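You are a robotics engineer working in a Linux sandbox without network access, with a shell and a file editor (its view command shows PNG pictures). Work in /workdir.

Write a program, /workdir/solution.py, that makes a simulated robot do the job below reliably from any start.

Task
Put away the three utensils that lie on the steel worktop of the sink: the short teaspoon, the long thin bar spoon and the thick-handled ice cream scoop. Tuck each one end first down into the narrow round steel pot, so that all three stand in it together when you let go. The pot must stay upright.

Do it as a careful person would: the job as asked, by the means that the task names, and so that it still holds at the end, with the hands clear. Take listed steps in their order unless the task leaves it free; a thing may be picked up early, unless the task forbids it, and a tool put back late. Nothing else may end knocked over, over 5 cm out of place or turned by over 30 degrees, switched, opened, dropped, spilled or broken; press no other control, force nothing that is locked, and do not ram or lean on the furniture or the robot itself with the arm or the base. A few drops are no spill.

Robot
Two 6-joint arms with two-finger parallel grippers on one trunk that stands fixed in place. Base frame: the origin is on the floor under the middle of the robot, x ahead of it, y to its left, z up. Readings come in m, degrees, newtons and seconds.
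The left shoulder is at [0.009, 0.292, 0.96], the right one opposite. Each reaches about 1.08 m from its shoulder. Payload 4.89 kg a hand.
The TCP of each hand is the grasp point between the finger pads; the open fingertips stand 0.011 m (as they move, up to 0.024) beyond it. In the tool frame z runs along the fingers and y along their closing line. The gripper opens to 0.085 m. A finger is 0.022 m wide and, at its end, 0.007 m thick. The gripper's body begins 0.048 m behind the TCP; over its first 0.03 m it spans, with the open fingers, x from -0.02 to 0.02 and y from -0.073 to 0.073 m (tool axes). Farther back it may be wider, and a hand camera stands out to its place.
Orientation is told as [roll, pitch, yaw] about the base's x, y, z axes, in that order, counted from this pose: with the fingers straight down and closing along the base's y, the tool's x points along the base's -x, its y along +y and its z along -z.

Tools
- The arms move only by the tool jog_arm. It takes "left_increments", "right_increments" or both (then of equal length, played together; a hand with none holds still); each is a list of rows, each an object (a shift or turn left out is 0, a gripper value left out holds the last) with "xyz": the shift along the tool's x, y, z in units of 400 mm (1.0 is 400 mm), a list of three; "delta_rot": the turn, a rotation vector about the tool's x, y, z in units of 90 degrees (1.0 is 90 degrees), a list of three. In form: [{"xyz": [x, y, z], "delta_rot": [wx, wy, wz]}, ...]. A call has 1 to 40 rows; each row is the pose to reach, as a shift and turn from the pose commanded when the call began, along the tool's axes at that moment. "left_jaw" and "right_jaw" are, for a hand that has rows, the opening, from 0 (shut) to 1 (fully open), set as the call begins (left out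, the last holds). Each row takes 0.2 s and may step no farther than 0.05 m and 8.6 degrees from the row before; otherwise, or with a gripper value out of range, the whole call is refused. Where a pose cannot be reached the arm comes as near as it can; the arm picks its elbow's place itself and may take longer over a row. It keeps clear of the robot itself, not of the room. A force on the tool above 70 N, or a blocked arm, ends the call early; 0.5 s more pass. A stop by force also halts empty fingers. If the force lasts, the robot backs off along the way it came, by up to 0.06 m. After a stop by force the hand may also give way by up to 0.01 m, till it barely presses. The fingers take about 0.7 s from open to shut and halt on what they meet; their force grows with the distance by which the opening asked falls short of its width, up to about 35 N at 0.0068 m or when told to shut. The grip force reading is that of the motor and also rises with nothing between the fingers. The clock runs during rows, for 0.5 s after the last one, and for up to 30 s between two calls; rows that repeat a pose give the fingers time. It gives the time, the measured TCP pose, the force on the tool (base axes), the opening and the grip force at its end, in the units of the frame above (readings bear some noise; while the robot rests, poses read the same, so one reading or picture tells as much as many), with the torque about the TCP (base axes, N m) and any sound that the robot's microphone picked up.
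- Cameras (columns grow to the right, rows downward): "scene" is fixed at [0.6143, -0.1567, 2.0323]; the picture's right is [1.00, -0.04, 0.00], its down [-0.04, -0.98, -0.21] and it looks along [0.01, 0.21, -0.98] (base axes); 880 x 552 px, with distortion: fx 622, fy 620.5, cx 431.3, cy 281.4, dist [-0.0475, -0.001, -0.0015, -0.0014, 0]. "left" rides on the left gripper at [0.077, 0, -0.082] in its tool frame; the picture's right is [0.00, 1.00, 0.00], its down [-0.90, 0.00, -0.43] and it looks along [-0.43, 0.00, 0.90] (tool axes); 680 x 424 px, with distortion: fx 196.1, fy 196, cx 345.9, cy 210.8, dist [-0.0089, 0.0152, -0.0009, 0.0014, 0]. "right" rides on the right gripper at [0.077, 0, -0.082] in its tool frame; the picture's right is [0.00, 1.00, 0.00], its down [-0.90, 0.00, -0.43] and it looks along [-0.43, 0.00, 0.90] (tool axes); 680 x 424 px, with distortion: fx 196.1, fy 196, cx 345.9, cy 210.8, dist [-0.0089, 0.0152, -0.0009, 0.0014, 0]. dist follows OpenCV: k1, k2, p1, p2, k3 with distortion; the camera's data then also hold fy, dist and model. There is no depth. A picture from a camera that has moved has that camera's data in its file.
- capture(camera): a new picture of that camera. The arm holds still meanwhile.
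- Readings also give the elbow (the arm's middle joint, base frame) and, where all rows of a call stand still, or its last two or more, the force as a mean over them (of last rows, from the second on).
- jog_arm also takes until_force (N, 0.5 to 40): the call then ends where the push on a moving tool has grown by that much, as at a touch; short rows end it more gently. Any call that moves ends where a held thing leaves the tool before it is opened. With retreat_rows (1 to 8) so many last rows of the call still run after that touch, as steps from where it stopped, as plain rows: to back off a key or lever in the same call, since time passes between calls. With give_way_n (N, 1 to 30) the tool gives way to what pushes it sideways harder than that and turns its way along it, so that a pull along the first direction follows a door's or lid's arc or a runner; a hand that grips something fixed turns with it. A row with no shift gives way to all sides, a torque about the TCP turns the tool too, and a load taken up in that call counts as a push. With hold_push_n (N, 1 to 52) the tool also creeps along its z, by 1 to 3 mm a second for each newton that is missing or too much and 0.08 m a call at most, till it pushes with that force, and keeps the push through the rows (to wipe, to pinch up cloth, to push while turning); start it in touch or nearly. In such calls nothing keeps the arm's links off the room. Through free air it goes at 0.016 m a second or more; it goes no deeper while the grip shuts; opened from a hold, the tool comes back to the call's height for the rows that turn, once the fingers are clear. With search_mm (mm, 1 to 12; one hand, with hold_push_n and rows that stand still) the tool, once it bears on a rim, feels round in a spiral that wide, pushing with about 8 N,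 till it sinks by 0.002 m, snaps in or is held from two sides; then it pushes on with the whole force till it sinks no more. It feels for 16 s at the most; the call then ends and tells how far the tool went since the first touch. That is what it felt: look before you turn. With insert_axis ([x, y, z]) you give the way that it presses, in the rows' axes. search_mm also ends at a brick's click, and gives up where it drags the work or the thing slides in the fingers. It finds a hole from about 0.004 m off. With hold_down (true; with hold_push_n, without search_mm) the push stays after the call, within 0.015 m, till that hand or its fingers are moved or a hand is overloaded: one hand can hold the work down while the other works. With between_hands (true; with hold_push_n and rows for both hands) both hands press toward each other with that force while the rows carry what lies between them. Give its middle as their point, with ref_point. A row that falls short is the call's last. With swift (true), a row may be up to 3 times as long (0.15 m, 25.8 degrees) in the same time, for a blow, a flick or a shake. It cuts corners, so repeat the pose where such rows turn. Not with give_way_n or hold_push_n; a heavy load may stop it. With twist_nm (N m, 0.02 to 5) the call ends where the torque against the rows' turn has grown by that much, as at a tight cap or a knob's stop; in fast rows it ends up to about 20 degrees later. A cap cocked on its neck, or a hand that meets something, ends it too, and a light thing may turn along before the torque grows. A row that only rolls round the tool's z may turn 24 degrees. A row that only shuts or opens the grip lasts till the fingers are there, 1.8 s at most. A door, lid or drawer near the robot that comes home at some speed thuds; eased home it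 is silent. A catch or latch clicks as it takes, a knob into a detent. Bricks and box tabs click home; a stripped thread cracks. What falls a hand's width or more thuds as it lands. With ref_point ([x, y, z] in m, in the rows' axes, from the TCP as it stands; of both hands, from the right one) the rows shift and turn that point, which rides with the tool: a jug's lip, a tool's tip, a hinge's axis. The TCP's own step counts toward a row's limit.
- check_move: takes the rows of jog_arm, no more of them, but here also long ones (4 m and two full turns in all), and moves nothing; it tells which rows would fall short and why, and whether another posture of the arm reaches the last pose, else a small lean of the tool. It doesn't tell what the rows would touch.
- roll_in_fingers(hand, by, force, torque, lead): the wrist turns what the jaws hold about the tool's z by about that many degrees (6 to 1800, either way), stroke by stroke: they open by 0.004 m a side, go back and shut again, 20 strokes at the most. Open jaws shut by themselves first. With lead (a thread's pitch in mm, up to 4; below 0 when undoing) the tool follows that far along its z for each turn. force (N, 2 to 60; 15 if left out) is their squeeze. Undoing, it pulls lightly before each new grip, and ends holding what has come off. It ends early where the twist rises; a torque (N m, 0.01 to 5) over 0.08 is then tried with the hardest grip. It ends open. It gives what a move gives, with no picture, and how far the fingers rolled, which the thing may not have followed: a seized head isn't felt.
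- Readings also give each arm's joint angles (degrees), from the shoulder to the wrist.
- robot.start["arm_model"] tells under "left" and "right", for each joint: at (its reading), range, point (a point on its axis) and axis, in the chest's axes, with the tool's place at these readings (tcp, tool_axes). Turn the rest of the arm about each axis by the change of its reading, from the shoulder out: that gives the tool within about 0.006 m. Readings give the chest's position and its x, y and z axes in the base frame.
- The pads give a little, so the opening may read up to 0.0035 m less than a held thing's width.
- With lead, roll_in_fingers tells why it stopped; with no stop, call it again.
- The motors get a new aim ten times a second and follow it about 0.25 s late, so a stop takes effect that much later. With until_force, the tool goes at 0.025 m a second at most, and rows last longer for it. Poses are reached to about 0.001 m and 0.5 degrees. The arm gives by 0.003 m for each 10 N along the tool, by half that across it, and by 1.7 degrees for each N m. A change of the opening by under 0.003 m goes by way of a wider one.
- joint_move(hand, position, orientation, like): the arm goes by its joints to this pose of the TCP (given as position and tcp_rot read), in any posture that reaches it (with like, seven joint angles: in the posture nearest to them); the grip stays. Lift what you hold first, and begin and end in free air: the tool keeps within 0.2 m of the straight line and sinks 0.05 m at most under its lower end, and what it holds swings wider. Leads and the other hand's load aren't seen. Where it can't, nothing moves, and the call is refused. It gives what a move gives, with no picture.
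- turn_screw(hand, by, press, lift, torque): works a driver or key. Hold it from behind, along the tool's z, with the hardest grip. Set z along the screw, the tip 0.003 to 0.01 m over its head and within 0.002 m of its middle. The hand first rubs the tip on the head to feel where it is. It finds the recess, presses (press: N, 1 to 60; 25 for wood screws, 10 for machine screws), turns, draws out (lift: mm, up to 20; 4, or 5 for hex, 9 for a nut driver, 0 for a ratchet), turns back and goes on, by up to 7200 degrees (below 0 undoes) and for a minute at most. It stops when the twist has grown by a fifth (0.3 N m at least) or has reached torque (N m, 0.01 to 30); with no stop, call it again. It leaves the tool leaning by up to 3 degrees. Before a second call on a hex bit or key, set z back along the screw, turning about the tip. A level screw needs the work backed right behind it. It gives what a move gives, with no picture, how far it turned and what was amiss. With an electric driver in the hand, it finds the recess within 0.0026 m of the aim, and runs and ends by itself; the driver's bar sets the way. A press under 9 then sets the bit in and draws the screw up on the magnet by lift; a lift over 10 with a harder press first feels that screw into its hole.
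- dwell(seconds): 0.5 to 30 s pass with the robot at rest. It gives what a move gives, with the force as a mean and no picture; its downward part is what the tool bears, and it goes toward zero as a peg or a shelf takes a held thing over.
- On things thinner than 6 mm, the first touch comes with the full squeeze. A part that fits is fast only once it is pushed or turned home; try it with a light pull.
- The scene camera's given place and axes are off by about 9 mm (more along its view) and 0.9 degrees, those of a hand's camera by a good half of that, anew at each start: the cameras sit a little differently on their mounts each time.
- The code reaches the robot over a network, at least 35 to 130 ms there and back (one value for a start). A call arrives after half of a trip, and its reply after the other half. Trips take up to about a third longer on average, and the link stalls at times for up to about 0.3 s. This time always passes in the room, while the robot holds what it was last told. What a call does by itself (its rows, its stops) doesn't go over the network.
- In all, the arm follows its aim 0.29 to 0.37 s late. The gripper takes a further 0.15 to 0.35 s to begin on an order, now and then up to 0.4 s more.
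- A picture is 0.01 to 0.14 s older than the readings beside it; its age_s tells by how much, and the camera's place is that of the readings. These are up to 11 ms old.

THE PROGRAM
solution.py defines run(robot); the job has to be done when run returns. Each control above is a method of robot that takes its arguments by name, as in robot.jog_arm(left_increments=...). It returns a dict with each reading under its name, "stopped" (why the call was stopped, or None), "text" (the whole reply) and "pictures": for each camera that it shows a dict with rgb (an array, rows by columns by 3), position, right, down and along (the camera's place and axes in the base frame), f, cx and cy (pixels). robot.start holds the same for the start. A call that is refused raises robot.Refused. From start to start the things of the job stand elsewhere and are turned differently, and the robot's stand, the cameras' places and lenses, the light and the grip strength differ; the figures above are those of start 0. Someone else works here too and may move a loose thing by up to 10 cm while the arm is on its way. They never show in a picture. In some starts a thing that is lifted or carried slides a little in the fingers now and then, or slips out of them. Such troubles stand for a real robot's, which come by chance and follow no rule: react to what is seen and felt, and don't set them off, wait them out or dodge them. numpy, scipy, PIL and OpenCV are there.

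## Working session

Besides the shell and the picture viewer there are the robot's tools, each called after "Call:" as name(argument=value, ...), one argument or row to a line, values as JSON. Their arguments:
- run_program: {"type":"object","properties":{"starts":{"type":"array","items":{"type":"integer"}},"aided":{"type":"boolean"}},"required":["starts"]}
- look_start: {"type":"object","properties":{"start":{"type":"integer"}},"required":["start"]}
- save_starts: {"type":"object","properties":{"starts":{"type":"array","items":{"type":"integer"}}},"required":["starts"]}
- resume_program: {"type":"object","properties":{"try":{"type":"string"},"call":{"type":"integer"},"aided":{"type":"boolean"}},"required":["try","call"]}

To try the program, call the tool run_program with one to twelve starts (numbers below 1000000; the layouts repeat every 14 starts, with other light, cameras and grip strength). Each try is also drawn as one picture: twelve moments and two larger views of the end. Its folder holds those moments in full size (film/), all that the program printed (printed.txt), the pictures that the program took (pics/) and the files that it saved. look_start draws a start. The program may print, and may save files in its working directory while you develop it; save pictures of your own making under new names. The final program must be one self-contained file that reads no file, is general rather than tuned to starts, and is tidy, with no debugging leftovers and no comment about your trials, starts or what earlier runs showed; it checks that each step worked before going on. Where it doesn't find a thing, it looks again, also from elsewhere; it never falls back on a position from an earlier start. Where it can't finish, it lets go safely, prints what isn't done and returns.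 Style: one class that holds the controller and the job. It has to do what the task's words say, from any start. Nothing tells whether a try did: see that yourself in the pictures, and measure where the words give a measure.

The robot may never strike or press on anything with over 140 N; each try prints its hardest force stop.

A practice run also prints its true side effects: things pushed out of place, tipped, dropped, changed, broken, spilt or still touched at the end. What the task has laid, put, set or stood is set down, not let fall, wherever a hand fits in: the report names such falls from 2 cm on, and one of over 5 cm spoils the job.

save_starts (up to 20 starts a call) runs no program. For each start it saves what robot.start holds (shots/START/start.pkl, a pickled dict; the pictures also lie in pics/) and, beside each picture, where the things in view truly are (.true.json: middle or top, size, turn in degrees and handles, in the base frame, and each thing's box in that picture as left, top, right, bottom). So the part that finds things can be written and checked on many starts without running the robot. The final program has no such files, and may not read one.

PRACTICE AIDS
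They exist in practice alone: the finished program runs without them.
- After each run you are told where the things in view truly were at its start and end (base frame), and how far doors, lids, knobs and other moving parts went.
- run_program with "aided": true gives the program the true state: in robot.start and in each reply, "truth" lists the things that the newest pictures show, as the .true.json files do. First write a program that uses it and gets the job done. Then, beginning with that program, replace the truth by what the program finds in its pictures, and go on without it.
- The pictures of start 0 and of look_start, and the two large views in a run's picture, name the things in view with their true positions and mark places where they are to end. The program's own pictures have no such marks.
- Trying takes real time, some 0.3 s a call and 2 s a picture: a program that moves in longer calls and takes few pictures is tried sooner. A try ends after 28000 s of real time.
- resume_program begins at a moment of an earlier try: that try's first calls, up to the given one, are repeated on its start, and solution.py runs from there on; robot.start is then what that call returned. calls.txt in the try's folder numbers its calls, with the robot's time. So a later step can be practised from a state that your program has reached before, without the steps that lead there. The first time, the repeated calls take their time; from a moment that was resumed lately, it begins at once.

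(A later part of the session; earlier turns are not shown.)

```bash
cd /workdir/dev; cat p2_vision.py p3_arm.py
```

```text
# ---------------------------------------------------------------- vision
# Polished steel has no colour or brightness of its own, so things are found by the directions
# of the edges along their outlines.

def edge_field(rgb, blur):
    """Per pixel the edge's doubled angle as a vector, long on a crisp edge of any contrast."""
    light = cv2.GaussianBlur(np.log(rgb.astype(np.float32).mean(-1) + 20), (0, 0), blur)
    gx, gy = (cv2.Scharr(light, -1, dx, 1 - dx, scale=1 / 32) for dx in (1, 0))
    energy = gx * gx + gy * gy
    scale = 0.5 * energy + 0.7 * cv2.GaussianBlur(energy, (0, 0), 2.5 * blur) + (0.014 / blur) ** 2
    return np.dstack([gx * gx - gy * gy, 2 * gx * gy]) / scale[..., None]


def make_view(picture):
    axes = np.stack([picture[k] for k in ("right", "down", "along")], -1)
    rgb = np.asarray(picture["rgb"], np.uint8)
    edges = edge_field(rgb, 0.8)
    return Record(pose=pose(picture["position"], Rotation.from_matrix(axes).as_matrix()), rgb=rgb,
                  focal=np.array([picture["f"], picture.get("fy", picture["f"])]),
                  centre=np.array([picture["cx"], picture["cy"]]), dist=picture.get("dist", np.zeros(5)),
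                  clear=np.ones(rgb.shape[:2], np.float32), edges=edges, soft_edges=cv2.GaussianBlur(edges, (0, 0), 1.5))


def project(view, points):
    d = (points - place(view.pose)) @ view.pose[:3, :3]
    x, y = (np.clip(d[..., i] / np.maximum(d[..., 2], 1e-3), -2, 2) for i in (0, 1))
    k1, k2, p1, p2, k3 = view.dist
    r2 = x * x + y * y
    k = 1 + r2 * (k1 + r2 * (k2 + r2 * k3))
    return view.centre + view.focal * np.stack([x * k + 2 * p1 * x * y + p2 * (r2 + 2 * x * x),
                                                y * k + p1 * (r2 + 2 * y * y) + 2 * p2 * x * y], -1)


def sample(image, pixels):
    """Values at pixels (rows, columns, 2); 0 outside the picture."""
    return cv2.remap(image, pixels.astype(np.float32), None, cv2.INTER_LINEAR)


def contour(thing, T, eye):
    """The outline's strokes (poses, strokes, 2, 3) of a thing at the poses T, as seen from eye."""
    ends = thing.outline.reshape(-1, 5)
    points = carry(T, ends[:, :3])
    if ends[:, 3:].any():
        sight = unit(points - eye)
        aside = unit(np.cross(T[:, None, :3, 0], sight))
        points = points + ends[:, 3:4] * np.cross(sight, aside) + ends[:, 4:5] * aside
    return points.reshape(len(T), -1, 2, 3)


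def doubled(run):
    """What edge_field shows on an edge that runs this way."""
    x, y = np.moveaxis(unit(run), -1, 0)
    return np.stack([y * y - x * x, -2 * x * y], -1)


def match(view, thing, T, edges=None, hidden=None):
    """How well each part's outline shows at each of the poses T, and how much of it is in view."""
    points = contour(thing, T, place(view.pose))
    ends = project(view, points)
    middle = ends.mean(2)
    clear = sample(view.clear, middle)
    if hidden:
        clear = clear * ~hidden(points[:, :, 0])
    found = dot(sample(view.edges if edges is None else edges, middle), doubled(ends[:, :, 1] - ends[:, :, 0]))
    share = np.eye(len(thing.weights))[thing.part]
    share /= share.sum(0)
    return (np.maximum(found, -0.3) * clear) @ share, clear @ share


def joint_merit(thing, found, seen):
    """A mean over the parts in view that is low where any one of them is missing, or little is in view."""
    weights = thing.weights * np.minimum(seen + 1e-6, 0.5) / 0.5
    mean = np.exp(dot(np.log(np.maximum(found / np.maximum(seen, 0.15), 0.03)), weights) / weights.sum(-1))
    return mean * np.minimum(1, 0.3 + 1.6 * seen @ thing.weights)


def climb(merit, start, spread, rounds=5, draws=150):
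    """Seeks the best parameters near start by drawing ever closer around the best so far."""
    rng = np.random.default_rng(0)
    best = mean = np.array(start, float)
    root = np.diag(np.array(spread, float))
    for _ in range(rounds):
        tries = np.vstack([best, mean, mean + rng.standard_normal((draws, len(best))) @ root])
        elite = tries[np.argsort(-merit(tries))[:draws // 10]]
        best, mean = elite[0], elite.mean(0)
        root = np.linalg.cholesky(np.atleast_2d(np.cov(elite.T)) + 0.15 * root.T @ root).T
    return best


def fit(view, thing, poses_of, start, spread, prior=None, hidden=None):
    """Fits the parameters of a pose to the picture, first to blurred edges and then to sharp ones."""
    def merit(edges):
        def of(tries):
            value = match(view, thing, poses_of(tries), edges, hidden)[0] @ thing.weights
            return value if prior is None else value - 0.004 * ((tries / prior) ** 2).sum(1)
        return of

    best = climb(merit(view.soft_edges), start, spread, 4)
    best = climb(merit(view.edges), best, np.array(spread) / 3, 5, 100)
    T = poses_of(best[None])
    found, seen = (v[0] for v in match(view, thing, T, hidden=hidden))
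    clutter, around = (v[0] for v in match(view, thing.halo, T, hidden=hidden))
    found = found - seen * np.maximum(clutter, 0) / np.maximum(around, 0.3)
    return Record(values=best, pose=T[0], score=joint_merit(thing, found, seen))


def top_view(view, centre, reach, height, step):
    """The pixels of a square of the level plane at this height, and the places that they show."""
    x, y = np.meshgrid(*(centre[i] + np.arange(-reach[i], reach[i], step) for i in (0, 1)))
    places = np.dstack([x, y, np.full_like(x, height)])
    return project(view, places), places


def fit_lying(view, thing, T, spread):
    """Fits a thing at rest on the worktop near the pose T; it may seem a little nearer or farther than it is."""
    sight = carry(T, thing.outline[:, 0, :3]).mean(0) - place(view.pose)

    def poses_of(v):
        return pose(v[:, 3:] * sight) @ lying(*(v[:, :3] + [*place(T)[:2], azimuth(T[:3, 0])]).T)

    found = fit(view, thing, poses_of, np.zeros(4), [spread, spread, spread * 7, 0.01], [1, 1, 9, 0.008])
    found.pose = pose(place(poses_of(found.values[None] * [1, 1, 1, 0])[0]), np.eye(3) if thing is POT else found.pose[:3, :3])
    return found


def search(view, thing, centre, reach, count=6):
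    """The best fits of a thing at rest on the worktop within reach (x, y) of centre, best first.

    Its bowl (the pot's rim) is sought all over a top view; the handle is then tried all round each find.
    """
    step, half = 0.002, 20
    bowl = Record(outline=thing.outline[thing.part == 0])
    middle = bowl.outline[..., :3].mean((0, 1))
    height = WORKTOP + middle[2]
    pixels, places = top_view(view, centre, np.add(reach, half * step + middle[0]), height, step / 2)
    clear = cv2.erode(sample(view.clear, pixels), np.ones((5, 5)))
    field = edge_field(sample(view.rgb, pixels), 1.1) * clear[..., None]
    field = cv2.GaussianBlur(field, (0, 0), 1.3)[::2, ::2]
    places = places[::2, ::2][half:-half, half:-half]
    answers = []
    for yaw in np.arange(0, 360, 360 if thing is POT or thing is SCOOP else 20) * DEG:
        ends = (bowl.outline[..., :3] - middle) @ turned(yaw * EZ)[:2, :3].T
        cell = np.rint(ends.mean(1) / step).astype(int) + half
        stencil = np.zeros((2 * half + 1, 2 * half + 1, 2), np.float32)
        np.add.at(stencil, (cell[:, 1], cell[:, 0]), doubled(ends[:, 1] - ends[:, 0]))
        answers.append(cv2.matchTemplate(field, stencil, cv2.TM_CCORR))
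    straight = np.linalg.norm(cv2.GaussianBlur(field, (0, 0), 7), axis=-1)[half:-half, half:-half]
    answer = np.max(answers, 0) / len(bowl.outline) - 0.8 * straight
    peaks = np.argwhere(answer == maximum_filter(answer, 4))
    yaws = np.arange(0, 360, 360 if thing is POT else 1.5) * DEG
    guesses = []
    for i, j in peaks[np.argsort(-answer[tuple(peaks.T)])[:6 * count]]:
        T = lying(*places[i, j, :2], yaws) @ pose(-middle[0] * EX)
        merit = joint_merit(thing, *match(view, thing, T, view.soft_edges))
        if np.all(np.abs(place(T[merit.argmax()]) - centre)[:2] < reach):
            guesses.append((merit.max(), T[merit.argmax()]))
    guesses.sort(key=lambda guess: -guess[0])
    return sorted((fit_lying(view, thing, T, 0.002) for _, T in guesses[:count]), key=lambda f: -f.score)


def fit_standing(view, thing, pot):
    """The best fit of a utensil that leans in the pot, which stands at the place pot."""
    eye, rim = place(view.pose), WORKTOP + POT_HEIGHT
    foot_radius, stem_radius = POT_BORE - thing.radii[0], POT_BORE - min(thing.radii[14], 0.008)

    def poses_of(v):
        lean, skew, roll, foot_in, stem_in, raised = v.T[:, :, None]
        foot = (pot - (foot_radius - foot_in) * heading((lean + skew)[:, 0])
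                + (POT_FLOOR + thing.radii[0] + raised) * EZ)
        stem = pot + (stem_radius - stem_in) * heading(lean[:, 0]) + POT_HEIGHT * EZ
        return standing(thing, foot, stem - foot, -heading((lean + roll)[:, 0]))

    def hidden(points):
        through = eye + (points - eye) * (rim - eye[2]) / np.minimum(points[..., 2:] - eye[2], -1e-3)
        return (points[..., 2] < rim) & (flat_distance(through, pot) > POT_BORE - 0.003)

    tries = grid(np.arange(0, 360, 5) * DEG, np.arange(-90, 91, 15) * DEG, np.arange(0, 360, 30) * DEG, [0], [0], [0])
    merit, starts = joint_merit(thing, *match(view, thing, poses_of(tries), view.soft_edges, hidden)), []
    for _ in range(5):
        starts.append(tries[merit.argmax()])
        merit[(np.cos(tries[:, :2] - starts[-1][:2]) > np.cos([12 * DEG, 40 * DEG])).all(1)] = 0
    spread, prior = [0.06, 0.15, 0.25, 0.002, 0.002, 0.002], np.array([99, 1, 99, 0.003, 0.003, 0.003])
    return max((fit(view, thing, poses_of, start, spread, prior, hidden) for start in starts), key=lambda f: f.score)


def orange_votes(view, places):
    """For places on the worktop, how well a spray bottle there would account for the orange in view."""
    hue, saturation, value = np.moveaxis(cv2.cvtColor(view.rgb, cv2.COLOR_RGB2HSV), -1, 0)
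    orange = cv2.morphologyEx(((hue < 22) & (saturation > 165) & (value > 110)).astype(np.uint8),
                              cv2.MORPH_OPEN, np.ones((2, 2)))
    away = cv2.distanceTransform(1 - orange, cv2.DIST_L2, 3)
    votes = 0
    for height in (0.06, 0.22):
        points = places + height * EZ
        pixels = project(view, points)
        depth = (points - place(view.pose)) @ view.pose[:3, 2]
        miss = sample(np.minimum(away, 500), pixels) * depth / view.focal[0]
        votes = votes + np.exp(-(miss / 0.04) ** 2) * (sample(np.ones_like(away), pixels) > 0.99) * (depth > 0.05)
    return votes


def cover(view, centres, radii):
    """Marks what these balls hide."""
    depths = (centres - place(view.pose)) @ view.pose[:3, 2]
    for pixel, depth, radius in zip(project(view, centres), depths, np.broadcast_to(radii, len(centres))):
        if depth > 0.03:
            cv2.circle(view.clear, tuple(np.rint(pixel).astype(int).tolist()), int(radius * view.focal[0] / depth) + 2, 0, -1)


def cover_fingers(view, tool, gap):
    """Marks what a hand hides from its own camera."""
    tip, half = fingertips(gap), gap / 2
    pad = grid((-0.012, 0.012), (half - 0.001, half + 0.011), (tip + 0.001, tip - 0.04))
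    linkage = np.vstack([pad[1::2], [(0.012, 0.075, -0.035), (0.02, 0.075, -0.075), (0.02, 0.012, -0.075)]])
    palm = grid((-0.04, 0.04), (-0.04, 0.04), (-0.08,)).tolist() + grid((-0.02, 0.02), (-0.02, 0.02), (-0.05,)).tolist()
    for corners in (pad, pad * [1, -1, 1], linkage, linkage * [1, -1, 1], np.array(palm)):
        cv2.fillConvexPoly(view.clear, cv2.convexHull(np.rint(project(view, carry(tool, corners))).astype(np.int32)), 0)


def camera_mount(view, tool):
    """The true pose of a hand's camera in the tool frame, from where it sees the open finger pads."""
    given = np.linalg.inv(tool) @ view.pose

    def poses_of(v):
        return view.pose @ np.linalg.inv(given @ pose(v[:, :3]) @ turned(v[:, 3:]))

    across = np.arange(-0.012, 0.013, 0.002)
    tries = grid(across, across, np.arange(-0.021, 0.022, 0.003), [0], [0], [0])
    start = tries[match(view, PADS, poses_of(tries), view.soft_edges)[0][:, 0].argmax()]
    found = fit(view, PADS, poses_of, start, [0.001] * 3 + [0.004] * 3, np.array([0.004, 0.004, 0.007] + [0.007] * 3))
    return np.linalg.inv(found.pose) @ view.pose if match(view, PADS, found.pose[None])[0].item() > 0.5 else given


def fit_held(view, thing, T, tool, gap):
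    """Fits a utensil that was last at the pose T between the fingers, and may since have slid or swung."""
    pinch = (fingertips(gap) - 0.008) * EZ

    def poses_of(v):
        slid = pose(v[:, :3]) @ turned(v[:, 3:4] * EY + v[:, 4:5] * EZ, pinch)
        return tool @ slid @ np.linalg.inv(tool) @ T @ thing.spine @ turned(v[:, 5:] * EX) @ np.linalg.inv(thing.spine)

    kept = fit(view, thing, poses_of, np.zeros(6), [0.001, 0.0005, 0.0005, 0.008, 0.005, 0.05],
               np.array([0.001, 0.0005, 0.0005, 0.005, 0.005, 0.1]))
    tries = grid(np.arange(-0.024, 0.025, 0.003), [-0.001, 0.001], [-0.006, 0, 0.006], np.arange(-45, 46, 3) * DEG, [0], [0])
    best = tries[(match(view, thing, poses_of(tries), view.soft_edges)[0] @ thing.weights).argmax()]
    slid = fit(view, thing, poses_of, best, [0.002, 0.0005, 0.002, 0.03, 0.005, 0.1],
               np.array([0.02, 0.0005, 0.003, 0.4, 0.005, 0.3]))
    return slid if slid.score > kept.score + 0.08 else kept


# ---------------------------------------------------------------- arm and room
# Joints are in radians: swing, shoulder, elbow, wrist tilt, wrist swivel, wrist roll.

def read_arm(start, hand):
    model = start["arm_model"][hand]
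    points = np.array(model["point"]) + start["chest position"]
    across, along = np.array(model["axis"][1]), np.array(model["axis"][6])
    limits = np.delete(model["range"], 2, 0) + [5.0, -5.0]
    limits[2, 0], limits[4] = 15, (25, 155)  # well away from a stretched elbow and a flat wrist
    return Record(side=1 if hand == "left" else -1, base=points[0], limits=limits * DEG,
                  offsets=(points[[1, 3, 5]] - points[0]) @ across,
                  upper=np.linalg.norm(np.cross(points[3] - points[1], across)),
                  fore=np.linalg.norm(np.cross(points[4] - points[3], across)),
                  wrist=np.linalg.norm(np.cross(points[6] - points[5], along)),
                  tool=abs((np.add(model["tcp"], start["chest position"]) - points[5]) @ along))


def joints_for(arm, T):
    """The joints, elbow up, that give these tool poses, and how far they are within their limits."""
    x, z = T[..., :3, 0], T[..., :3, 2]
    hub = place(T) - arm.tool * z - arm.base
    swing = azimuth(hub) - np.arcsin(np.clip(arm.offsets[2] / np.hypot(hub[..., 0], hub[..., 1]), -1, 1))
    out = heading(swing)
    across = np.cross(EZ, out)
    link = unit(np.cross(z, across))
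    wrist = hub - arm.wrist * link
    ahead, up = dot(wrist, out), wrist[..., 2]
    elbow = np.arccos(np.clip((ahead ** 2 + up ** 2 - arm.upper ** 2 - arm.fore ** 2)
                              / (2 * arm.upper * arm.fore), -1, 1))
    shoulder = np.arctan2(ahead, up) - np.arctan2(arm.fore * np.sin(elbow), arm.upper + arm.fore * np.cos(elbow))
    q = np.stack([-arm.side * swing, shoulder, elbow, shoulder + elbow + np.arctan2(link[..., 2], dot(link, out)),
                  np.arccos(np.clip(-arm.side * dot(z, across), -1, 1)),
                  arm.side * np.arctan2(dot(np.cross(link, x), z), -dot(link, x))], -1)
    return q, np.minimum(q - arm.limits[:, 0], arm.limits[:, 1] - q).min(-1)


def posture(arm, q):
    """The tool poses at these joints, with the centres and radii of balls that cover the arm."""
    swing, shoulder, elbow, tilt, swivel, roll = (q[..., i, None] for i in range(6))
    out = heading(-arm.side * swing[..., 0])
    across = np.cross(EZ, out)
    bend = arm.base + arm.upper * (np.sin(shoulder) * out + np.cos(shoulder) * EZ)
    wrist = bend + arm.fore * (np.sin(shoulder + elbow) * out + np.cos(shoulder + elbow) * EZ)
    link = np.cos(tilt - shoulder - elbow) * out + np.sin(tilt - shoulder - elbow) * EZ
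    z = np.sin(swivel) * np.cross(across, link) - arm.side * np.cos(swivel) * across
    x = arm.side * np.sin(roll) * np.cross(z, link) - np.cos(roll) * link
    knuckle = wrist + arm.offsets[2] * across
    hub = knuckle + arm.wrist * link
    balls = [(arm.base + t * (bend - arm.base) + arm.offsets[0] * across, 0.07) for t in (0.5, 0.75, 1)]
    balls += [(bend + t * (wrist - bend) + arm.offsets[1] * across, 0.055) for t in np.linspace(0, 1, 7)]
    balls += [(point, 0.05) for point in ((wrist + knuckle) / 2, knuckle - 0.025 * link, (knuckle + hub) / 2,
                                          hub - 0.025 * z, hub + 0.03 * z)]
    return (pose(hub + arm.tool * z, axes_from(x, z)), np.stack([ball[0] for ball in balls], -2),
            np.array([ball[1] for ball in balls]))


def fingertips(gap):
    """How far the fingertips stand beyond the TCP; they swing on links as they close."""
    return np.sqrt(0.057 ** 2 - (gap / 2 - 0.0055) ** 2) - 0.0328


def hand_balls(gap):
    """Balls (x, y, z, radius) in the tool frame that cover the finger pads, and the rest of the hand."""
    tip, half = fingertips(gap), gap / 2
    pads = [(x, side * (half + 0.005), tip - back, 0.006)
            for x in (-0.006, 0.006) for side in (-1, 1) for back in (0.006, 0.017, 0.028)]
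    body = [(0, side * y, z, radius) for side in (-1, 1)
            for y, z, radius in ((half + 0.008, tip - 0.048, 0.018), (0.033 + 0.4 * half, -0.045, 0.02),
                                 (0.052, -0.07, 0.022))]
    body += [(0, 0, -0.08, 0.036), (0, 0, -0.12, 0.043), (0, 0, -0.165, 0.043),
             (0.082, 0, -0.092, 0.032), (0.055, 0, -0.12, 0.026)]
    return np.array(pads), np.array(body)


def distances(points, room):
    """From each point to the nearest obstacle other than the worktop."""
    def past(side, above):
        return np.where((side > 0) & (above > 0), np.hypot(side, above), np.maximum(side, above))

    nearest = BACK_WALL - points[..., 0]
    for centre, radius, top in room.posts:
        nearest = np.minimum(nearest, past(flat_distance(points, centre) - radius, points[..., 2] - top))
    if room.pot is not None:
        wall = np.abs(flat_distance(points, room.pot) - (POT_RADIUS + POT_BORE) / 2) - (POT_RADIUS - POT_BORE) / 2
        nearest = np.minimum(nearest, past(wall, points[..., 2] - WORKTOP - POT_HEIGHT))
    flat = points.reshape(-1, 3).astype(np.float32)
    for centres, radii in room.balls:
        middle = centres.mean(0)
        near = np.linalg.norm(flat - middle, axis=1) < (np.linalg.norm(centres - middle, axis=1) + radii).max() + 0.12
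        gaps = np.full(len(flat), np.inf)
        gaps[near] = (cdist(flat[near], centres) - radii).min(1)
        nearest = np.minimum(nearest, gaps.reshape(nearest.shape))
    return nearest


def clearance(points, radii, room, worktop=True):
    """The least free space around balls (..., n, 3)."""
    free = distances(points, room)
    return ((np.minimum(free, points[..., 2] - WORKTOP) if worktop else free) - radii).min(-1)


def free_space(arm, T, gap, room, load=None, low=False):
    """The room to spare for an arm, its hand and its load at these tool poses, and its joints' slack.

    With low, the fingers and the load may come down to the worktop.
    """
    q, slack = joints_for(arm, T)
    _, centres, radii = posture(arm, q)
    pads, body = hand_balls(gap)
    free = [clearance(centres, radii + 0.012, room), clearance(carry(T, body[:, :3]), body[:, 3] + 0.002, room),
            clearance(carry(T, pads[:, :3]), pads[:, 3], room, not low)]
    if load:
        free.append(clearance(carry(T @ load.pose, load.shape.balls), load.shape.radii, room, not low))
    return np.min(free, 0), slack


def lack(value, wanted, scale):
    """A cost for falling short of what is wanted."""
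    return (np.maximum(wanted - value, 0) / scale) ** 2


def joint_travel(arm, T0, T1):
    return np.abs(joints_for(arm, T0)[0] - joints_for(arm, T1)[0]) @ [1, 1, 0.7, 0.5, 0.5, 0.35]


def lowest_corner(T, gap):
    """The height of the fingertips' lowest corner."""
    up = T[..., 2, :]
    return (up[..., 3] + fingertips(gap) * up[..., 2]
            - 0.009 * np.abs(up[..., 0]) - (gap / 2 + 0.005) * np.abs(up[..., 1]))


def hold_on(grip, tilt, roll, flipped):
    """A way to hold a lying utensil: the tool's pose in its frame, the fingers just off the worktop.

    The fingers point toward the handle's end by tilt; the camera is on that side unless flipped.
    """
    x, height, width = grip
    axes = (turned(roll * DEG * EX) @ turned(tilt * DEG * EY))[:3, :3] @ FINGERS_DOWN
    tool = pose((x, 0, height), axes * [-1, -1, 1] if flipped else axes)
    lowest = min(lowest_corner(tool, width), lowest_corner(tool, width + PLAY))
    return Record(tool=tool @ pose((0.0006 - lowest) / axes[2, 2] * EZ), width=width, kind=(x, tilt, flipped),
                  cost=(tilt / 35) ** 2 + abs(roll) / 8)


def holds_for_pot(thing):
    return [hold_on(grip, tilt, roll, thing.flipped)
            for roll in thing.rolls for tilt in thing.tilts for grip in thing.grips]


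def holds_for_shifting(thing):
    tilts = (0, -15, 15, -28, 28, -40, 40) if len(thing.tilts) > 1 else thing.tilts
    return [hold_on(grip, tilt, roll, flipped) for roll in thing.rolls for tilt in tilts
            for grip in thing.grips + thing.other_grips for flipped in (False, True)]


def grasp_cost(arm, T, width, room):
    """The cost of coming down to these tool poses at the worktop and leaving them; infinite if it can't be done."""
    way = np.stack([T, T @ pose(-0.03 * EZ), T @ pose(-0.07 * EZ), pose(0.04 * EZ) @ T])
    free, slack = (v.min(0) for v in free_space(arm, way, width + PLAY, room, low=True))
    return np.where((free > 0) & (slack > 0), lack(free, 0.015, 0.008) + lack(slack, 15 * DEG, 12 * DEG), np.inf)


def way_into_pot(thing, pot, v):
    """Poses (7, n) of a utensil that keeps its lean on the way from the pot's floor up over its mouth.

    v holds (x, y) from the pot's axis of the foot, of the stem at the rim and of the foot where it
    enters, and then the heading that the utensil faces.
    """
    heights = (POT_FLOOR + thing.radii[0], POT_HEIGHT, POT_HEIGHT + thing.radii[0])
    foot, stem, entry = (pot + np.insert(v[:, 2 * i:2 * i + 2], 2, z, 1) for i, z in enumerate(heights))
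    feet = [foot + share * (entry - foot) for share in np.linspace(0, 1, 5)] + [entry + z * EZ for z in (0.015, 0.04)]
    return standing(thing, np.stack(feet), stem - foot, heading(v[:, 6]))


def plan_insertion(arm, load, width, room, guess=None):
    """The best way into the pot for a load, with room to spare and ending as it will lean by itself."""
    thing, grasp = load.shape, np.linalg.inv(load.pose)
    wall = Record(posts=[], pot=room.pot, balls=[])
    rest = Record(posts=room.posts, pot=None, balls=room.balls)
    wall_gaps = np.array([0.003, 0.004, 0.005, 0.007, 0.012, 0.012, 0.012])[:, None]

    def judge(v):
        way = way_into_pot(thing, room.pot, v)
        balls = carry(way, thing.balls)
        inside = POT_BORE - thing.radii[0] - flat_distance(balls[:, :, 0], room.pot)
        to_wall = np.minimum(clearance(balls, thing.radii, wall, False), inside)
        to_rest = clearance(balls, thing.radii, rest, False).min(0)
        tools = way[[0, 0, 2, 4, 6]] @ grasp
        tools[1] = tools[1] @ pose(-0.05 * EZ)
        free, slack = (np.vstack(pair).min(0) for pair in zip(free_space(arm, tools[:2], width + PLAY, room),
                                                              free_space(arm, tools[2:], width, room)))
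        lean = (way[0] @ thing.spine)[:, :2, 0]
        cost = (lack(to_wall, wall_gaps, 0.003).max(0) + lack(to_rest, 0.008, 0.003) + lack(free, 0.007, 0.003)
                + lack(slack, 15 * DEG, 8 * DEG) + 5 * (0.55 - np.linalg.norm(lean, axis=1)) + lack(lean[:, 0], 0.3, 0.6))
        return cost, (to_wall.min(0) > 0) & (to_rest > -0.002) & (free > 0.001) & (slack > 0)

    if guess is None:
        rng = np.random.default_rng(0)
        foot, stem = (heading(rng.uniform(0, 7, 12000))[:, :2] * rng.uniform(0.3, 1, (12000, 1)) ** 0.4
                      * (POT_BORE - thing.radii[0] - 0.003) for _ in range(2))
        tries = np.column_stack([foot, stem, (foot + stem) / 2, rng.uniform(0, 2 * np.pi, 12000)])
        tries = tries[joints_for(arm, way_into_pot(thing, room.pot, tries)[0] @ grasp)[1] > 0][:1500]
        starts = tries[np.argsort(judge(tries)[0])[:3]] if len(tries) else []
    else:
        starts = [guess]
    best = Record(cost=np.inf)
    for start in starts:
        values = climb(lambda v: -judge(v)[0], start, [0.004] * 6 + [0.2], 6, 100)
        cost, possible = (v[0] for v in judge(values[None]))
        if possible and cost < best.cost:
            best = Record(cost=cost, values=values, way=way_into_pot(thing, room.pot, values[None])[:, 0])
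    return best


def viewpoints(arm, target, sides):
    """Tool poses from which the camera sees target so far to the side, and a cost of how poorly."""
    yaw, lean, swerve, distance, side = grid(np.arange(0, 360, 30) * DEG, np.array([0, 20, 35, 50]) * DEG,
                                             np.arange(-90, 91, 45) * DEG, (0.18, 0.23, 0.3, 0.4), sides).T
    z = np.sin(lean)[:, None] * heading(azimuth(target - arm.base) + swerve) - np.cos(lean)[:, None] * EZ
    axes = axes_from(np.cross(heading(yaw), z), z)
    sight = unit(np.stack([0 * side - 0.15, side, 0 * side + 1], -1))
    T = pose(target, axes) @ pose(-distance[:, None] * sight - HAND_CAMERA)
    steep = -dot(axes[:, 2], sight)
    return T, 8 * distance + lack(steep, 0.9, 0.15)


def stride(T, step):
    """The running length of a series of poses, in steps of this many metres or the like in degrees."""
    shift = np.linalg.norm(np.diff(place(T), axis=0), axis=-1) / step
    turn = Rotation.from_matrix(np.swapaxes(T[:-1, :3, :3], 1, 2) @ T[1:, :3, :3]).magnitude() / DEG
    return np.r_[0, np.cumsum(np.maximum(shift, turn / min(7, 200 * step + 1)) + 1e-6)]


def rows_along(way, step):
    """Poses on a way (a function of shares from 0 to 1), a step apart and closer near its two ends."""
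    shares = np.linspace(0, 1, 40)
    lengths = stride(way(shares), step)
    count = int(np.ceil(lengths[-1] + min(lengths[-1], 2.0)))
    pace = np.minimum(1, np.minimum(np.arange(1, count + 1), np.arange(count, 0, -1)) / 3)
    return way(np.interp(np.cumsum(pace) / pace.sum() * lengths[-1], lengths, shares))


def straight(T0, T1):
    turn = Rotation.from_matrix(T0[:3, :3].T @ T1[:3, :3]).as_rotvec()
    return lambda shares: pose(place(T0) + np.outer(shares, place(T1) - place(T0)),
                               T0[:3, :3] @ turned(np.outer(shares, turn))[:, :3, :3])


def swung(arm, T0, T1, point):
    """The way on which the tool turns as the joints have it while a point of its frame goes straight."""
    ends = np.stack([T0, T1])
    (q0, q1), (p0, p1) = joints_for(arm, ends)[0], carry(ends, point[None])[:, 0]
    return lambda shares: pose(p0 + np.outer(shares, p1 - p0),
                               posture(arm, q0 + np.outer(shares, q1 - q0))[0][:, :3, :3]) @ pose(-point)


def parked(arm):
    return pose((0.38, 0.45 * arm.side, 1.25), FINGERS_DOWN)


def plan_route(arm, start, goal, gap, room, load):
    """The legs of a short way between two tool poses that keeps well clear of everything, or None."""
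    point = place(load.pose) if load else np.zeros(3)
    stops = [start, goal, parked(arm)]
    for T in (start, goal):
        inward = unit((arm.base - place(T)) * [1, 1, 0])
        stops += [pose(up * EZ + back * inward) @ T for up, back in ((0.05, 0), (0.13, 0.03), (0.25, 0.1), (0.06, 0.15))]
        stops.append(T @ pose(-0.08 * EZ))
    at_stops = free_space(arm, np.stack(stops), gap, room, load)[0]
    needed = np.r_[np.minimum(at_stops[:2] - 0.003, 0.008), np.full(len(stops) - 2, 0.008)]
    costs = np.zeros((len(stops), len(stops)))
    for i, j in itertools.combinations(range(len(stops)), 2):
        way = swung(arm, stops[i], stops[j], point)
        T = way(np.linspace(0, 1, 3 + int(stride(way(np.linspace(0, 1, 6)), 0.015)[-1])))
        free, slack = free_space(arm, T, gap, room, load)
        smooth = np.abs(np.diff(joints_for(arm, T)[0], axis=0)).max() < 25 * DEG
        if smooth and slack.min() > -4 * DEG and free.min() > min(needed[i], needed[j]):
            risk = lack(free, 0.05, 0.015) + (lack(carry(T, point[None])[:, 0, 0], 0.72, 0.04) if load else 0)
            costs[i, j] = 4 + stride(T, 0.015)[-1] * (1 + risk.mean())
    before = shortest_path(costs, directed=False, indices=0, return_predecessors=True)[1]
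    legs, last = [], 1
    while before[last] >= 0:
        legs.insert(0, swung(arm, stops[before[last]], stops[last], point))
        last = before[last]
    return legs or None
```

```bash
cd /workdir/dev; head -c 29000 p4_job.py
```

```text
# ---------------------------------------------------------------- the job

SURE, LIKELY = 0.6, 0.42  # scores of a fit
CLOSE, ROUGH = 0.005, 0.035  # how far off a place may be after a close look, and from the scene camera


class Job:
    """Controls the robot and does the job. A step that does not work raises RuntimeError.

    Each thing is known as an item whose state is missing, lying, held or standing; its pose is
    given in the base frame, but in the tool frame while held and from the pot's foot while standing.
    """

    def __init__(self, robot):
        self.robot, self.now = robot, robot.start
        self.arms = {hand: read_arm(robot.start, hand) for hand in HANDS}
        self.mounts = {hand: camera_mount(make_view(robot.start["pictures"][hand]), self.tool(hand)) for hand in HANDS}
        self.items = {thing.name: Record(shape=thing, state="missing", pose=None, error=np.inf, shown=False)
                      for thing in (POT, BAR_SPOON, SCOOP, TEASPOON)}
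        self.pot = self.items[POT.name]
        self.utensils = [self.items[thing.name] for thing in UTENSILS]
        self.hand, self.load = None, None
        self.spots = grid(np.arange(0.6, 1.25, 0.01), np.arange(-0.6, 0.8, 0.01), [WORKTOP])[None]
        self.orange = np.zeros(self.spots.shape[:2])
        self.rested = []

    # ------------------------------------------------------------ what is known

    def tool(self, hand):
        turn = Rotation.from_euler("xyz", self.now[f"{hand}_tcp_rot"], degrees=True).as_matrix()
        return pose(self.now[f"{hand}_position"], turn @ FINGERS_DOWN)

    def gap(self, hand):
        return float(np.clip(self.now[f"{hand}_finger_gap"], 0, FULL_GAP))

    def where(self, item):
        if item.state == "held":
            return self.tool(self.hand) @ item.pose
        return self.pot.pose @ item.pose if item.state == "standing" else item.pose

    def body(self, hand):
        """The centres and radii of balls that cover an arm with its hand."""
        q = np.delete(self.now[f"{hand}_joint angles"], 2) * DEG
        _, centres, radii = posture(self.arms[hand], q)
        balls = np.vstack(hand_balls(self.gap(hand)))
        return np.vstack([centres, carry(self.tool(hand), balls[:, :3])]), np.r_[radii, balls[:, 3]]

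    def room(self, without=None, arms=True):
        """What the working arm has to keep clear of; what is only roughly known is taken larger."""
        room = Record(posts=[TAP_ZONE], pot=None, balls=[])
        if self.orange.max() > 1:
            room.posts.append((self.spots[0, self.orange.argmax()], BOTTLE_RADIUS, WORKTOP + BOTTLE_HEIGHT))
        for item in self.items.values():
            if item.pose is None or item is without or item is self.load:
                continue
            doubt = np.clip((self.pot if item.state == "standing" else item).error - CLOSE, 0, ROUGH)
            if item is not self.pot:
                room.balls.append((carry(self.where(item), item.shape.balls), item.shape.radii + doubt))
                continue
            room.pot = place(item.pose)
            if doubt:
                room.posts.append((room.pot, POT_RADIUS + doubt, WORKTOP + POT_HEIGHT))
        if arms:
            room.balls += [self.body(hand) for hand in HANDS if hand != self.hand]
        return room

    # ------------------------------------------------------------ moving

    def send(self, poses, gap=None, touch=None):
        """Runs the working hand through the poses. With touch, it stops at that force and tells if it did."""
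        hand = self.hand
        poses = np.concatenate([poses, poses[-1:]])
        while len(poses):
            count = min(40, np.searchsorted(stride(poses, 1.0), 22))
            steps, goal, poses = np.linalg.inv(self.tool(hand)) @ poses[:count], poses[count - 1], poses[count:]
            turns = Rotation.from_matrix(steps[:, :3, :3]).as_rotvec() / (90 * DEG)
            order = {f"{hand}_increments": [{"xyz": shift.tolist(), "delta_rot": turn.tolist()}
                                            for shift, turn in zip(place(steps) / 0.4, turns)]}
            if gap is not None:
                order[f"{hand}_jaw"] = min(1.0, gap / FULL_GAP)
            if touch:
                order["until_force"] = touch
            self.now = self.robot.jog_arm(**order)
            stopped = self.now["stopped"] or ""
            if self.load and (self.gap(hand) < 0.4 * self.load.width or "left the tool" in stopped):
                self.lose_load()
            if touch and "as much as was asked" in stopped:
                return True
            if stopped or np.linalg.norm(place(self.tool(hand)) - place(goal)) > 0.012:
                raise RuntimeError(f"the {hand} hand did not get there: {stopped or 'it fell short'}")
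        return False

    def lose_load(self):
        item, self.load = self.load, None
        centre = place(self.where(item))
        item.state, item.pose, item.error = "missing", lying(*centre[:2], azimuth(self.where(item)[:3, 0])), np.inf
        raise RuntimeError(f"the {item.shape.name} slipped out")

    def shift(self, goal, step=0.015, **options):
        return self.send(rows_along(straight(self.tool(self.hand), goal), step), **options)

    def set_fingers(self, gap):
        self.now = self.robot.jog_arm(**{f"{self.hand}_increments": [{}], f"{self.hand}_jaw": min(1.0, gap / FULL_GAP)})

    def route(self, goal, gap=None):
        return plan_route(self.arms[self.hand], self.tool(self.hand), goal, gap or self.gap(self.hand),
                          self.room(), self.load)

    def travel(self, goal, gap=None, legs=None):
        legs = legs or self.route(goal, gap)
        if not legs:
            raise RuntimeError(f"no free way for the {self.hand} hand")
        self.send(np.concatenate([rows_along(leg, 0.028 if self.load else 0.038) for leg in legs]), gap)

    def park(self, hand):
        self.hand = hand
        if np.linalg.norm(place(self.tool(hand)) - place(parked(self.arms[hand]))) > 0.02:
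            self.travel(parked(self.arms[hand]))

    def work_with(self, hand):
        self.park(HANDS[hand == "left"])
        self.hand = hand

    # ------------------------------------------------------------ seeing

    def view(self, camera, picture=None):
        view = make_view(picture or self.robot.capture(camera=camera)["pictures"][camera])
        view.error = ROUGH if camera == "scene" else 0
        for hand in HANDS:
            if hand == camera:
                view.pose = self.tool(hand) @ self.mounts[hand]
                cover_fingers(view, self.tool(hand), self.gap(hand))
            else:
                cover(view, *self.body(hand))
        self.orange += orange_votes(view, self.spots)
        return view

    def apart(self, view, item):
        """The view with the other things covered, so that they are not taken for this one."""
        view = Record(**{**vars(view), "clear": view.clear.copy()})
        for other in self.items.values():
            known = other.state != "missing" and (other.shown or other.error < 0.015)
            behind = other.state == "lying" and other is not self.pot and item is self.pot
            if other is not item and known and not behind and not (other is self.pot and item.state == "standing"):
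                cover(view, carry(self.where(other), other.shape.balls), other.shape.radii)
        return view

    def note(self, view, item, found):
        """Takes a fit of a thing on the worktop, if it is a better one or shows that the thing has moved."""
        sight = place(view.pose) - place(found.pose)
        error = view.error or 0.012 * (sight @ sight) / sight[2]
        ends = item.shape.balls[[0, -1]]
        moved = item.state != "lying" or (flat_distance(carry(found.pose, ends), carry(item.pose, ends)).max()
                                          > 1.5 * (error + item.error))
        item.shown = found.score > (SURE if moved and item.error < ROUGH else LIKELY)
        if item.shown and (moved or error < 1.3 * item.error):
            item.state, item.error = "lying", error
            item.pose = lying(*place(found.pose)[:2], azimuth(found.pose[:3, 0]))

    def track(self, view, item, spot=None):
        """Looks for a thing on the worktop where it was last seen and round about, or round about spot."""
        view, fits = self.apart(view, item), []
        if spot is None:
            spot = place(item.pose)
            if match(view, item.shape, item.pose[None])[1][0] @ item.shape.weights < 0.45 or (
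                    not view.error and np.linalg.norm(spot - place(view.pose)) > 0.55):
                return
        if item.state == "lying":
            fits.append(fit_lying(view, item.shape, item.pose, 0.002))
        if not fits or fits[0].score < SURE or item.error > 0.015:
            fits += search(view, item.shape, spot, (0.14, 0.14))
        if fits:
            self.note(view, item, max(fits, key=lambda found: found.score))

    def track_standing(self, view, item):
        found = fit_standing(self.apart(view, item), item.shape, place(self.pot.pose))
        item.shown = found.score > LIKELY
        if item.shown:
            item.pose = np.linalg.inv(self.pot.pose) @ found.pose

    def observe(self, sought=None, spot=None):
        """Takes a picture with the working hand's camera and brings up to date all that it shows."""
        view, tool = self.view(self.hand), self.tool(self.hand)
        for item in self.items.values():
            item.shown = False
        if self.load:
            found = fit_held(view, self.load.shape, self.where(self.load), tool, self.gap(self.hand))
            self.load.shown = found.score > LIKELY
            if self.load.shown:
                self.load.pose = np.linalg.inv(tool) @ found.pose
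        for item in self.items.values():
            if item is sought or item.state == "lying":
                self.track(view, item, spot if item is sought else None)
        for item in self.utensils:
            if item.state == "standing" and sought is self.pot and self.pot.shown:
                self.track_standing(view, item)

    def look_at(self, item, spot, earlier=(), then=None):
        """Seeks a thing at a spot from close by, away from earlier tool poses and on the way to the pose then."""
        room, choices = self.room(arms=False), []
        target = spot + (POT_HEIGHT if item is self.pot else 0) * EZ
        for hand in [self.hand] if self.load else HANDS:
            arm = self.arms[hand]
            T, cost = viewpoints(arm, target, (-0.55, 0.55) if self.load else (0,))
            free, slack = free_space(arm, T, self.gap(hand) if self.load else FULL_GAP, room, self.load)
            cost += lack(free, 0.05, 0.025) + 0.4 * joint_travel(arm, self.tool(hand), T) + (hand != self.hand)
            if then is not None:
                cost += 0.6 * joint_travel(arm, T, then) + lack(place(T @ self.load.pose)[:, 0], 0.72, 0.06)
            for before in earlier:
                cost += lack(np.linalg.norm(place(T @ pose(HAND_CAMERA)) - place(before @ pose(HAND_CAMERA)), axis=1), 0.15, 0.07)
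            cost[(free < 0.02) | (slack < 3 * DEG)] = np.inf
            choices += [(cost[i], hand, T[i]) for i in np.argsort(cost)[:4] if cost[i] < np.inf]
        for _, hand, T in sorted(choices, key=lambda choice: choice[0]):
            self.work_with(hand)
            gap = None if self.load else FULL_GAP
            if legs := self.route(T, gap):
                self.travel(T, gap, legs)
                self.observe(item, spot)
                return T
        raise RuntimeError("no place to look from")

    def candidates(self, view, item):
        """Where on the whole worktop the view suggests that a thing is, the likeliest first."""
        return search(self.apart(view, item), item.shape, WORK_CENTRE, WORK_REACH, 10)

    def places_to_search(self, item):
        if item.pose is not None:
            yield place(item.pose)
        for hand in HANDS:
            self.park(hand)
        for found in self.candidates(self.view("scene"), item)[:3]:
            yield place(found.pose)
        if item.pose is not None:
            yield place(item.pose)
        yield from WORK_CENTRE + grid((-0.1, 0.12), (0, -0.24, 0.24), [0])

    def find(self, item, error):
        """Looks until a thing's place is known to within error."""
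        earlier, places = [], self.places_to_search(item)
        for _ in range(14):
            if item.state == "lying" and item.error <= error:
                return
            spot = place(item.pose) if earlier and item.shown else next(places, None)
            if spot is None:
                break
            earlier.append(self.look_at(item, spot, () if item.shown else earlier))
        raise RuntimeError(f"the {item.shape.name} was not found")

    def get_ready(self):
        """Takes stock from the first pictures."""
        pictures = self.robot.start["pictures"]
        for hand in HANDS:
            self.view(hand, pictures[hand])
        view = self.view("scene", pictures["scene"])
        for item in self.items.values():
            for found in self.candidates(view, item)[:1]:
                self.note(view, item, found)
            if item.shown:
                self.rested.append(place(item.pose))

    # ------------------------------------------------------------ handling

    def holds_that_fit(self, item):
        """The hands and holds with which a utensil could go into the pot, and a cost of each."""
        room, costs, fitting = self.room(without=item, arms=False), {}, []
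        for hand, hold in itertools.product(HANDS, holds_for_pot(item.shape)):
            if (hand, hold.kind) not in costs:
                load = Record(shape=item.shape, pose=np.linalg.inv(hold.tool))
                costs[hand, hold.kind] = plan_insertion(self.arms[hand], load, hold.width, room).cost
            fitting.append((costs[hand, hold.kind] + hold.cost, hand, hold))
        return [choice for choice in fitting if choice[0] < np.inf]

    def best_hold(self, item, choices, poses):
        """For each pose that a utensil may lie at, the least cost of picking it up, and by which choice."""
        room = self.room(without=item, arms=False)
        costs = np.array([cost + grasp_cost(self.arms[hand], poses @ hold.tool, hold.width, room)
                          for cost, hand, hold in choices])
        return costs.min(0), costs.argmin(0)

    def pick_up(self, item, hand, hold):
        self.work_with(hand)
        opening = hold.width + PLAY
        self.travel(item.pose @ hold.tool @ pose(-0.07 * EZ), opening + 0.02)
        for back in (0.07, 0.03):
            before = item.pose
            self.observe()
            grasp = item.pose @ hold.tool
            if not item.shown:
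                item.error = np.inf
                raise RuntimeError(f"the {item.shape.name} is not where it was")
            if (flat_distance(place(grasp), place(before @ hold.tool)) > back / 3
                    or grasp_cost(self.arms[hand], grasp, hold.width, self.room(without=item)) == np.inf):
                raise RuntimeError(f"the {item.shape.name} lies otherwise than planned for")
            if back > 0.03:
                self.shift(grasp @ pose(-0.03 * EZ), gap=opening)
        self.shift(grasp @ pose(-0.012 * EZ), 0.005, touch=3)
        depth = (lowest_corner(grasp, opening) - WORKTOP + 0.002) / -grasp[2, 2]
        if self.shift(grasp @ pose(depth * EZ), 0.002, touch=3):
            height = lowest_corner(self.tool(hand), opening) - WORKTOP
            if height > 0.004:
                self.shift(grasp @ pose(-0.05 * EZ))
                item.error = np.inf
                raise RuntimeError(f"the fingers met something beside the {item.shape.name}")
            grasp = pose(height * EZ) @ grasp
        for _ in range(3):
            self.shift(grasp, 0.003)
            if abs(self.tool(hand)[2, 3] - grasp[2, 3]) < 0.0005:
                break
        self.set_fingers(0)
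        if abs(self.gap(hand) - hold.width) > 0.0015 + 0.15 * hold.width:
            self.set_fingers(opening)
            self.shift(grasp @ pose(-0.05 * EZ))
            item.error = np.inf
            raise RuntimeError(f"the fingers did not get the {item.shape.name}")
        item.pose = np.linalg.inv(self.tool(hand)) @ item.pose
        item.pose[1, 3] = 0
        item.state, item.width, self.load = "held", self.gap(hand), item
        self.shift(pose(0.04 * EZ) @ self.tool(hand), 0.01)
        self.observe()

    def let_go(self, state):
        item, self.load = self.load, None
        frame = self.pot.pose if state == "standing" else pose()
        item.pose, item.state = np.linalg.inv(frame) @ self.where(item), state
        self.set_fingers(item.width + PLAY)
        self.shift(self.tool(self.hand) @ pose(-0.05 * EZ), 0.008)

    def lay_down(self, choices=None):
        """Lays the load on a free part of the worktop, if possible where one of the choices can pick it up."""
        item, arm, rng = self.load, self.arms[self.hand], np.random.default_rng(0)
        spots = rng.dirichlet(np.ones(len(self.rested)), 2000) @ np.array(self.rested)
        poses = lying(spots[:, 0], spots[:, 1], rng.uniform(0, 2 * np.pi, len(spots)))
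        tools, room = poses @ np.linalg.inv(item.pose), self.room()
        free = clearance(carry(poses, item.shape.balls), item.shape.radii, room, False)
        cost = (grasp_cost(arm, tools, item.width, room) + lack(free, 0.06, 0.02) + np.where(free < 0.015, np.inf, 0)
                + lack(carry(poses, item.shape.balls)[..., 0].min(1), 0.72, 0.03)
                + 0.3 * joint_travel(arm, self.tool(self.hand), tools))
        order = np.argsort(cost)[:min(400, np.isfinite(cost).sum())]
        if not len(order):
            raise RuntimeError(f"no place to lay the {item.shape.name} down")
        if choices:
            order = order[np.argsort(cost[order] + np.minimum(self.best_hold(item, choices, poses[order])[0], 1e3))]
        goal = tools[order[0]]
        goal = pose(max(0, WORKTOP - lowest_corner(goal, item.width)) * EZ) @ goal
        self.travel(pose(0.04 * EZ) @ goal)
        if not self.shift(pose(0.008 * EZ) @ goal, 0.005, touch=3):
            self.shift(pose(-0.003 * EZ) @ goal, 0.002, touch=3)
        self.let_go("lying")
        item.pose, item.error = lying(*place(item.pose)[:2], azimuth(item.pose[:3, 0])), 0.01

    def plan_way_in(self, guess=None):
        plan = plan_insertion(self.arms[self.hand], self.load, self.load.width, self.room(), guess)
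        if plan.cost == np.inf:
            if guess is not None:
                return self.plan_way_in()
            raise RuntimeError(f"no way into the pot for the {self.load.shape.name} as it is held")
        plan.tools = plan.way @ np.linalg.inv(self.load.pose)
        return plan

    def stand_in_pot(self):
        item, plan, earlier = self.load, self.plan_way_in(), []
        while not (earlier and self.pot.shown and self.pot.error < CLOSE and item.shown):
            if len(earlier) == 4:
                self.pot.error = self.pot.error if self.pot.shown else np.inf
                raise RuntimeError(f"the pot and the {item.shape.name} in the hand were not seen together")
            earlier.append(self.look_at(self.pot, place(self.pot.pose), earlier, plan.tools[-1]))
        plan = self.plan_way_in(plan.values)
        self.travel(plan.tools[-1])
        self.shift(plan.tools[-2])
        before = place(self.pot.pose)
        self.observe()
        if flat_distance(before, place(self.pot.pose)) > 0.01:
            raise RuntimeError("the pot has moved")
        plan = self.plan_way_in(plan.values)
        entry, end = plan.tools[4], plan.tools[0]
        self.shift(plan.tools[-2])
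        met = (self.shift(entry, 0.004, touch=2.5) or self.shift(straight(end, entry)([0.08])[0], 0.003, touch=2.5)
               or self.shift(pose(-0.003 * EZ) @ end, 0.0015, touch=2.5))
        if met and self.tool(self.hand)[2, 3] > end[2, 3] + 0.02:
            self.shift(entry, 0.005)
            self.shift(plan.tools[-1])
            raise RuntimeError(f"the {item.shape.name} caught on the way in")
        self.let_go("standing")

    def check_pot(self, items):
        """Looks at the pot until these utensils have been seen standing in it."""
        earlier = []
        while items and len(earlier) < 3:
            earlier.append(self.look_at(self.pot, place(self.pot.pose), earlier))
            items = [item for item in items if not item.shown]
        return items

    def put_away(self, item):
        """Takes a utensil one step on: into the pot, or to where it can be picked up for that."""
        if not self.load:
            self.find(self.pot, CLOSE)
            self.find(item, 0.015)
            choices = self.holds_that_fit(item)
            if not choices:
                raise RuntimeError(f"no way into the pot for the {item.shape.name}")
            (cost,), (best,) = self.best_hold(item, choices, item.pose[None])
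            if cost > min(choice[0] for choice in choices) + 6:
                others = [(hold.cost, hand, hold) for hand in HANDS for hold in holds_for_shifting(item.shape)]
                (cost,), (best,) = self.best_hold(item, others, item.pose[None])
                if cost == np.inf:
                    raise RuntimeError(f"the {item.shape.name} is out of reach")
                self.pick_up(item, *others[best][1:])
                self.lay_down(choices)
                return
            self.pick_up(item, *choices[best][1:])
        self.stand_in_pot()
        self.check_pot([item])

    def run(self):
        self.get_ready()
        for item in self.utensils:
            for attempt in range(8):
                try:
                    self.put_away(item)
                except (RuntimeError, self.robot.Refused) as trouble:
                    print(trouble)
                    if self.load and attempt % 2:
                        self.lay_down()
                if item.state == "standing":
                    break
        for hand in HANDS:
            self.park(hand)


def run(robot):
    Job(robot).run()
```

```bash
cd /workdir/dev; tail -c +29001 p4_job.py; cat tail.py; ls; ls ../runs
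```

```text
# ================= development tail (not part of the final program)
import pickle, time, traceback
np.set_printoptions(precision=4, suppress=True, linewidth=220)
_S = Record(truth={}, n=0, job=None)

def _truth(r):
    t = r.get('truth')
    if t:
        t = t['things'] if isinstance(t, dict) else t
        _S.truth = {th['name']: th for th in t}
    return r

class _Robot:
    def __init__(s, r): s.r = r; s.start = r.start; s.Refused = r.Refused; s.calls = 0; _truth(r.start)
    def jog_arm(s, **k):
        s.calls += 1
        r = s.r.jog_arm(**k); h = 'left' if 'left_increments' in k else 'right'
        if r['stopped'] or 'until_force' in k or 'sound' in r['text']:
            print(f"    [{s.calls}] t={r['time']} rows {len(k[h+'_increments'])} pos {r[h+'_position']} F {r[h+'_force']} gap {r[h+'_finger_gap']} :: {(r['stopped'] or '')[:70]} {r.get('sound') or ''}")
        return r
    def capture(s, camera):
        s.calls += 1
        r = _truth(s.r.capture(camera=camera)); _S.pic = r['pictures'][camera]; _S.cam = camera
        return r

def _state(job):
    return dict(items={k: {a: b for a, b in vars(v).items() if a != 'shape'} for k, v in job.items.items()}, hand=job.hand,
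                load=job.load.shape.name if job.load else None, mounts=dict(job.mounts),
                now={k: v for k, v in job.now.items() if k not in ('pictures', 'truth', 'arm_model')})

def _report(job):
    out = []
    for k, it in job.items.items():
        if it.pose is None: continue
        T = job.where(it); s = f"{k.split()[-1] if k[0]!='b' else 'bar'}:{it.state[0]}{'*' if it.shown else ''}"
        th = _S.truth.get(k)
        if th and it.shown:
            c = carry(T, np.array([[0, 0, {'p': .05, 't': .007, 'i': .013, 'b': .0035}[k[0]]]]))[0]
            s += f" d{np.round((c - th['centre']) * 1000).astype(int).tolist()}"
            if k != 'pot': s += f" yaw{(np.degrees(azimuth(T[:3, 0])) - th['yaw'] + 180) % 360 - 180:+.0f} el{np.degrees(np.arcsin(T[2, 0])):.0f}/{th['tilt']}"
        if it.state == 'lying': s += f" e{it.error * 1000:.0f}"
        out.append(s)
    return ' | '.join(out)

def _wrap(name, before=None, after=None):
    f = getattr(Job, name)
    def g(self, *a, **k):
        if before: before(self, *a, **k)
        r = f(self, *a, **k)
        if after: after(self, r, *a, **k)
        return r
    setattr(Job, name, g)

def _pre_obs(self, *a, **k): _S.before = pickle.dumps(_state(self)); _S.scores = []
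def _post_obs(self, r, *a, **k):
    if 'steel spoon pot' in _S.truth: _S.truth['pot'] = _S.truth['steel spoon pot']
    pic = dict(_S.pic); pic['rgb'] = cv2.imencode('.png', np.asarray(pic['rgb']))[1]
    pickle.dump(dict(pic=pic, cam=_S.cam, truth=_S.truth, before=pickle.loads(_S.before), after=_state(self),
                     sought=a[0].shape.name if a else None, spot=a[1] if a else None), open(f'obs{_S.n:03d}.pkl', 'wb'))
    print(f"  obs{_S.n:03d} [{self.robot.calls}] t={self.now['time']} {_S.cam} {_report(self)}  {' '.join(_S.scores)}"); _S.n += 1
_wrap('observe', _pre_obs, _post_obs)
_S.scores = []
_wrap('note', lambda self, v, it, f: _S.scores.append(f"{it.shape.name[0]}{f.score:.2f}"))
def _scored(name, tag):
    f = globals()[name]
    def g(*a, **k):
        r = f(*a, **k); _S.scores.append(f"{tag}{a[1].name[0]}{r.score:.2f}" + (str(np.round(r.values[[0, 2, 3]] * [1000, 1000, 57.3]).astype(int).tolist()) if tag == 'H' else '')); return r
    globals()[name] = g
_scored('fit_held', 'H'); _scored('fit_standing', 'S')
def _post_ready(self, r):
    _S.truth['pot'] = _S.truth.get('steel spoon pot')
    print('ready', _report(self), _S.scores, [np.round(place(c) * 1000, 1).tolist() for c in self.mounts.values()], self.room(arms=False).posts[1:2])
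_wrap('get_ready', None, _post_ready)
_wrap('pick_up', lambda self, it, hand, hold: print('PICK', it.shape.name, hand, hold.kind, f'cost {hold.cost:.1f} t={self.now["time"]}'), lambda self, r, it, *a: print('  width', it.width))
_wrap('lay_down', lambda self, *a: print('LAY DOWN'))
_wrap('let_go', lambda self, s: print('LET GO', s, f'[{self.robot.calls}]'))
def _post_plan(self, plan, *a):
    al = (plan.way[0] @ self.load.shape.spine)[:3, 0]; z = plan.tools[0][:3, 2]
    print(f"  plan cost {plan.cost:.1f} lean {np.degrees(np.arccos(al[2])):.0f} dir {np.degrees(azimuth(al)):.0f} tool az {np.degrees(azimuth(z)):.0f} el {np.degrees(np.arcsin(-z[2])):.0f} v {np.round(plan.values[:6] * 1000).astype(int).tolist()} end {place(plan.tools[0])}")
_wrap('plan_way_in', None, _post_plan)

def run(robot):
    t0 = time.process_time()
    job = Job(_Robot(robot))
    try: job.run()
    except Exception: print(traceback.format_exc())
    print('END t', job.now['time'], 'cpu', round(time.process_time() - t0), {k: v.state for k, v in job.items.items()})
base.py
build.sh
cal.py
cal2.py
e1.py
e2.py
e3.py
e4.py
e5.py
e6.py
fake.py
kin.py
kin_only.py
ob.py
old_p1.txt
old_p2.txt
old_p3.txt
p0_head.py
p1_shapes.py
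p2_vision.py
p3_arm.py
p4_job.py
replay.py
sol.py
t1.py
t10.py
t11.py
t12.py
t13.py
t14.py
t2.py
t3.py
t4.py
t5.py
t6.py
t7.py
t8.py
t9.py
tail.py
vis0.py
002_start5
003_start5
004_start5
005_start2
006_start0
006_start3
006_start6
006_start8
007_start0
007_start8
008_start0
008_start2
008_start8
009_start0
009_start2
009_start4
009_start7
009_start8
009_start9
```

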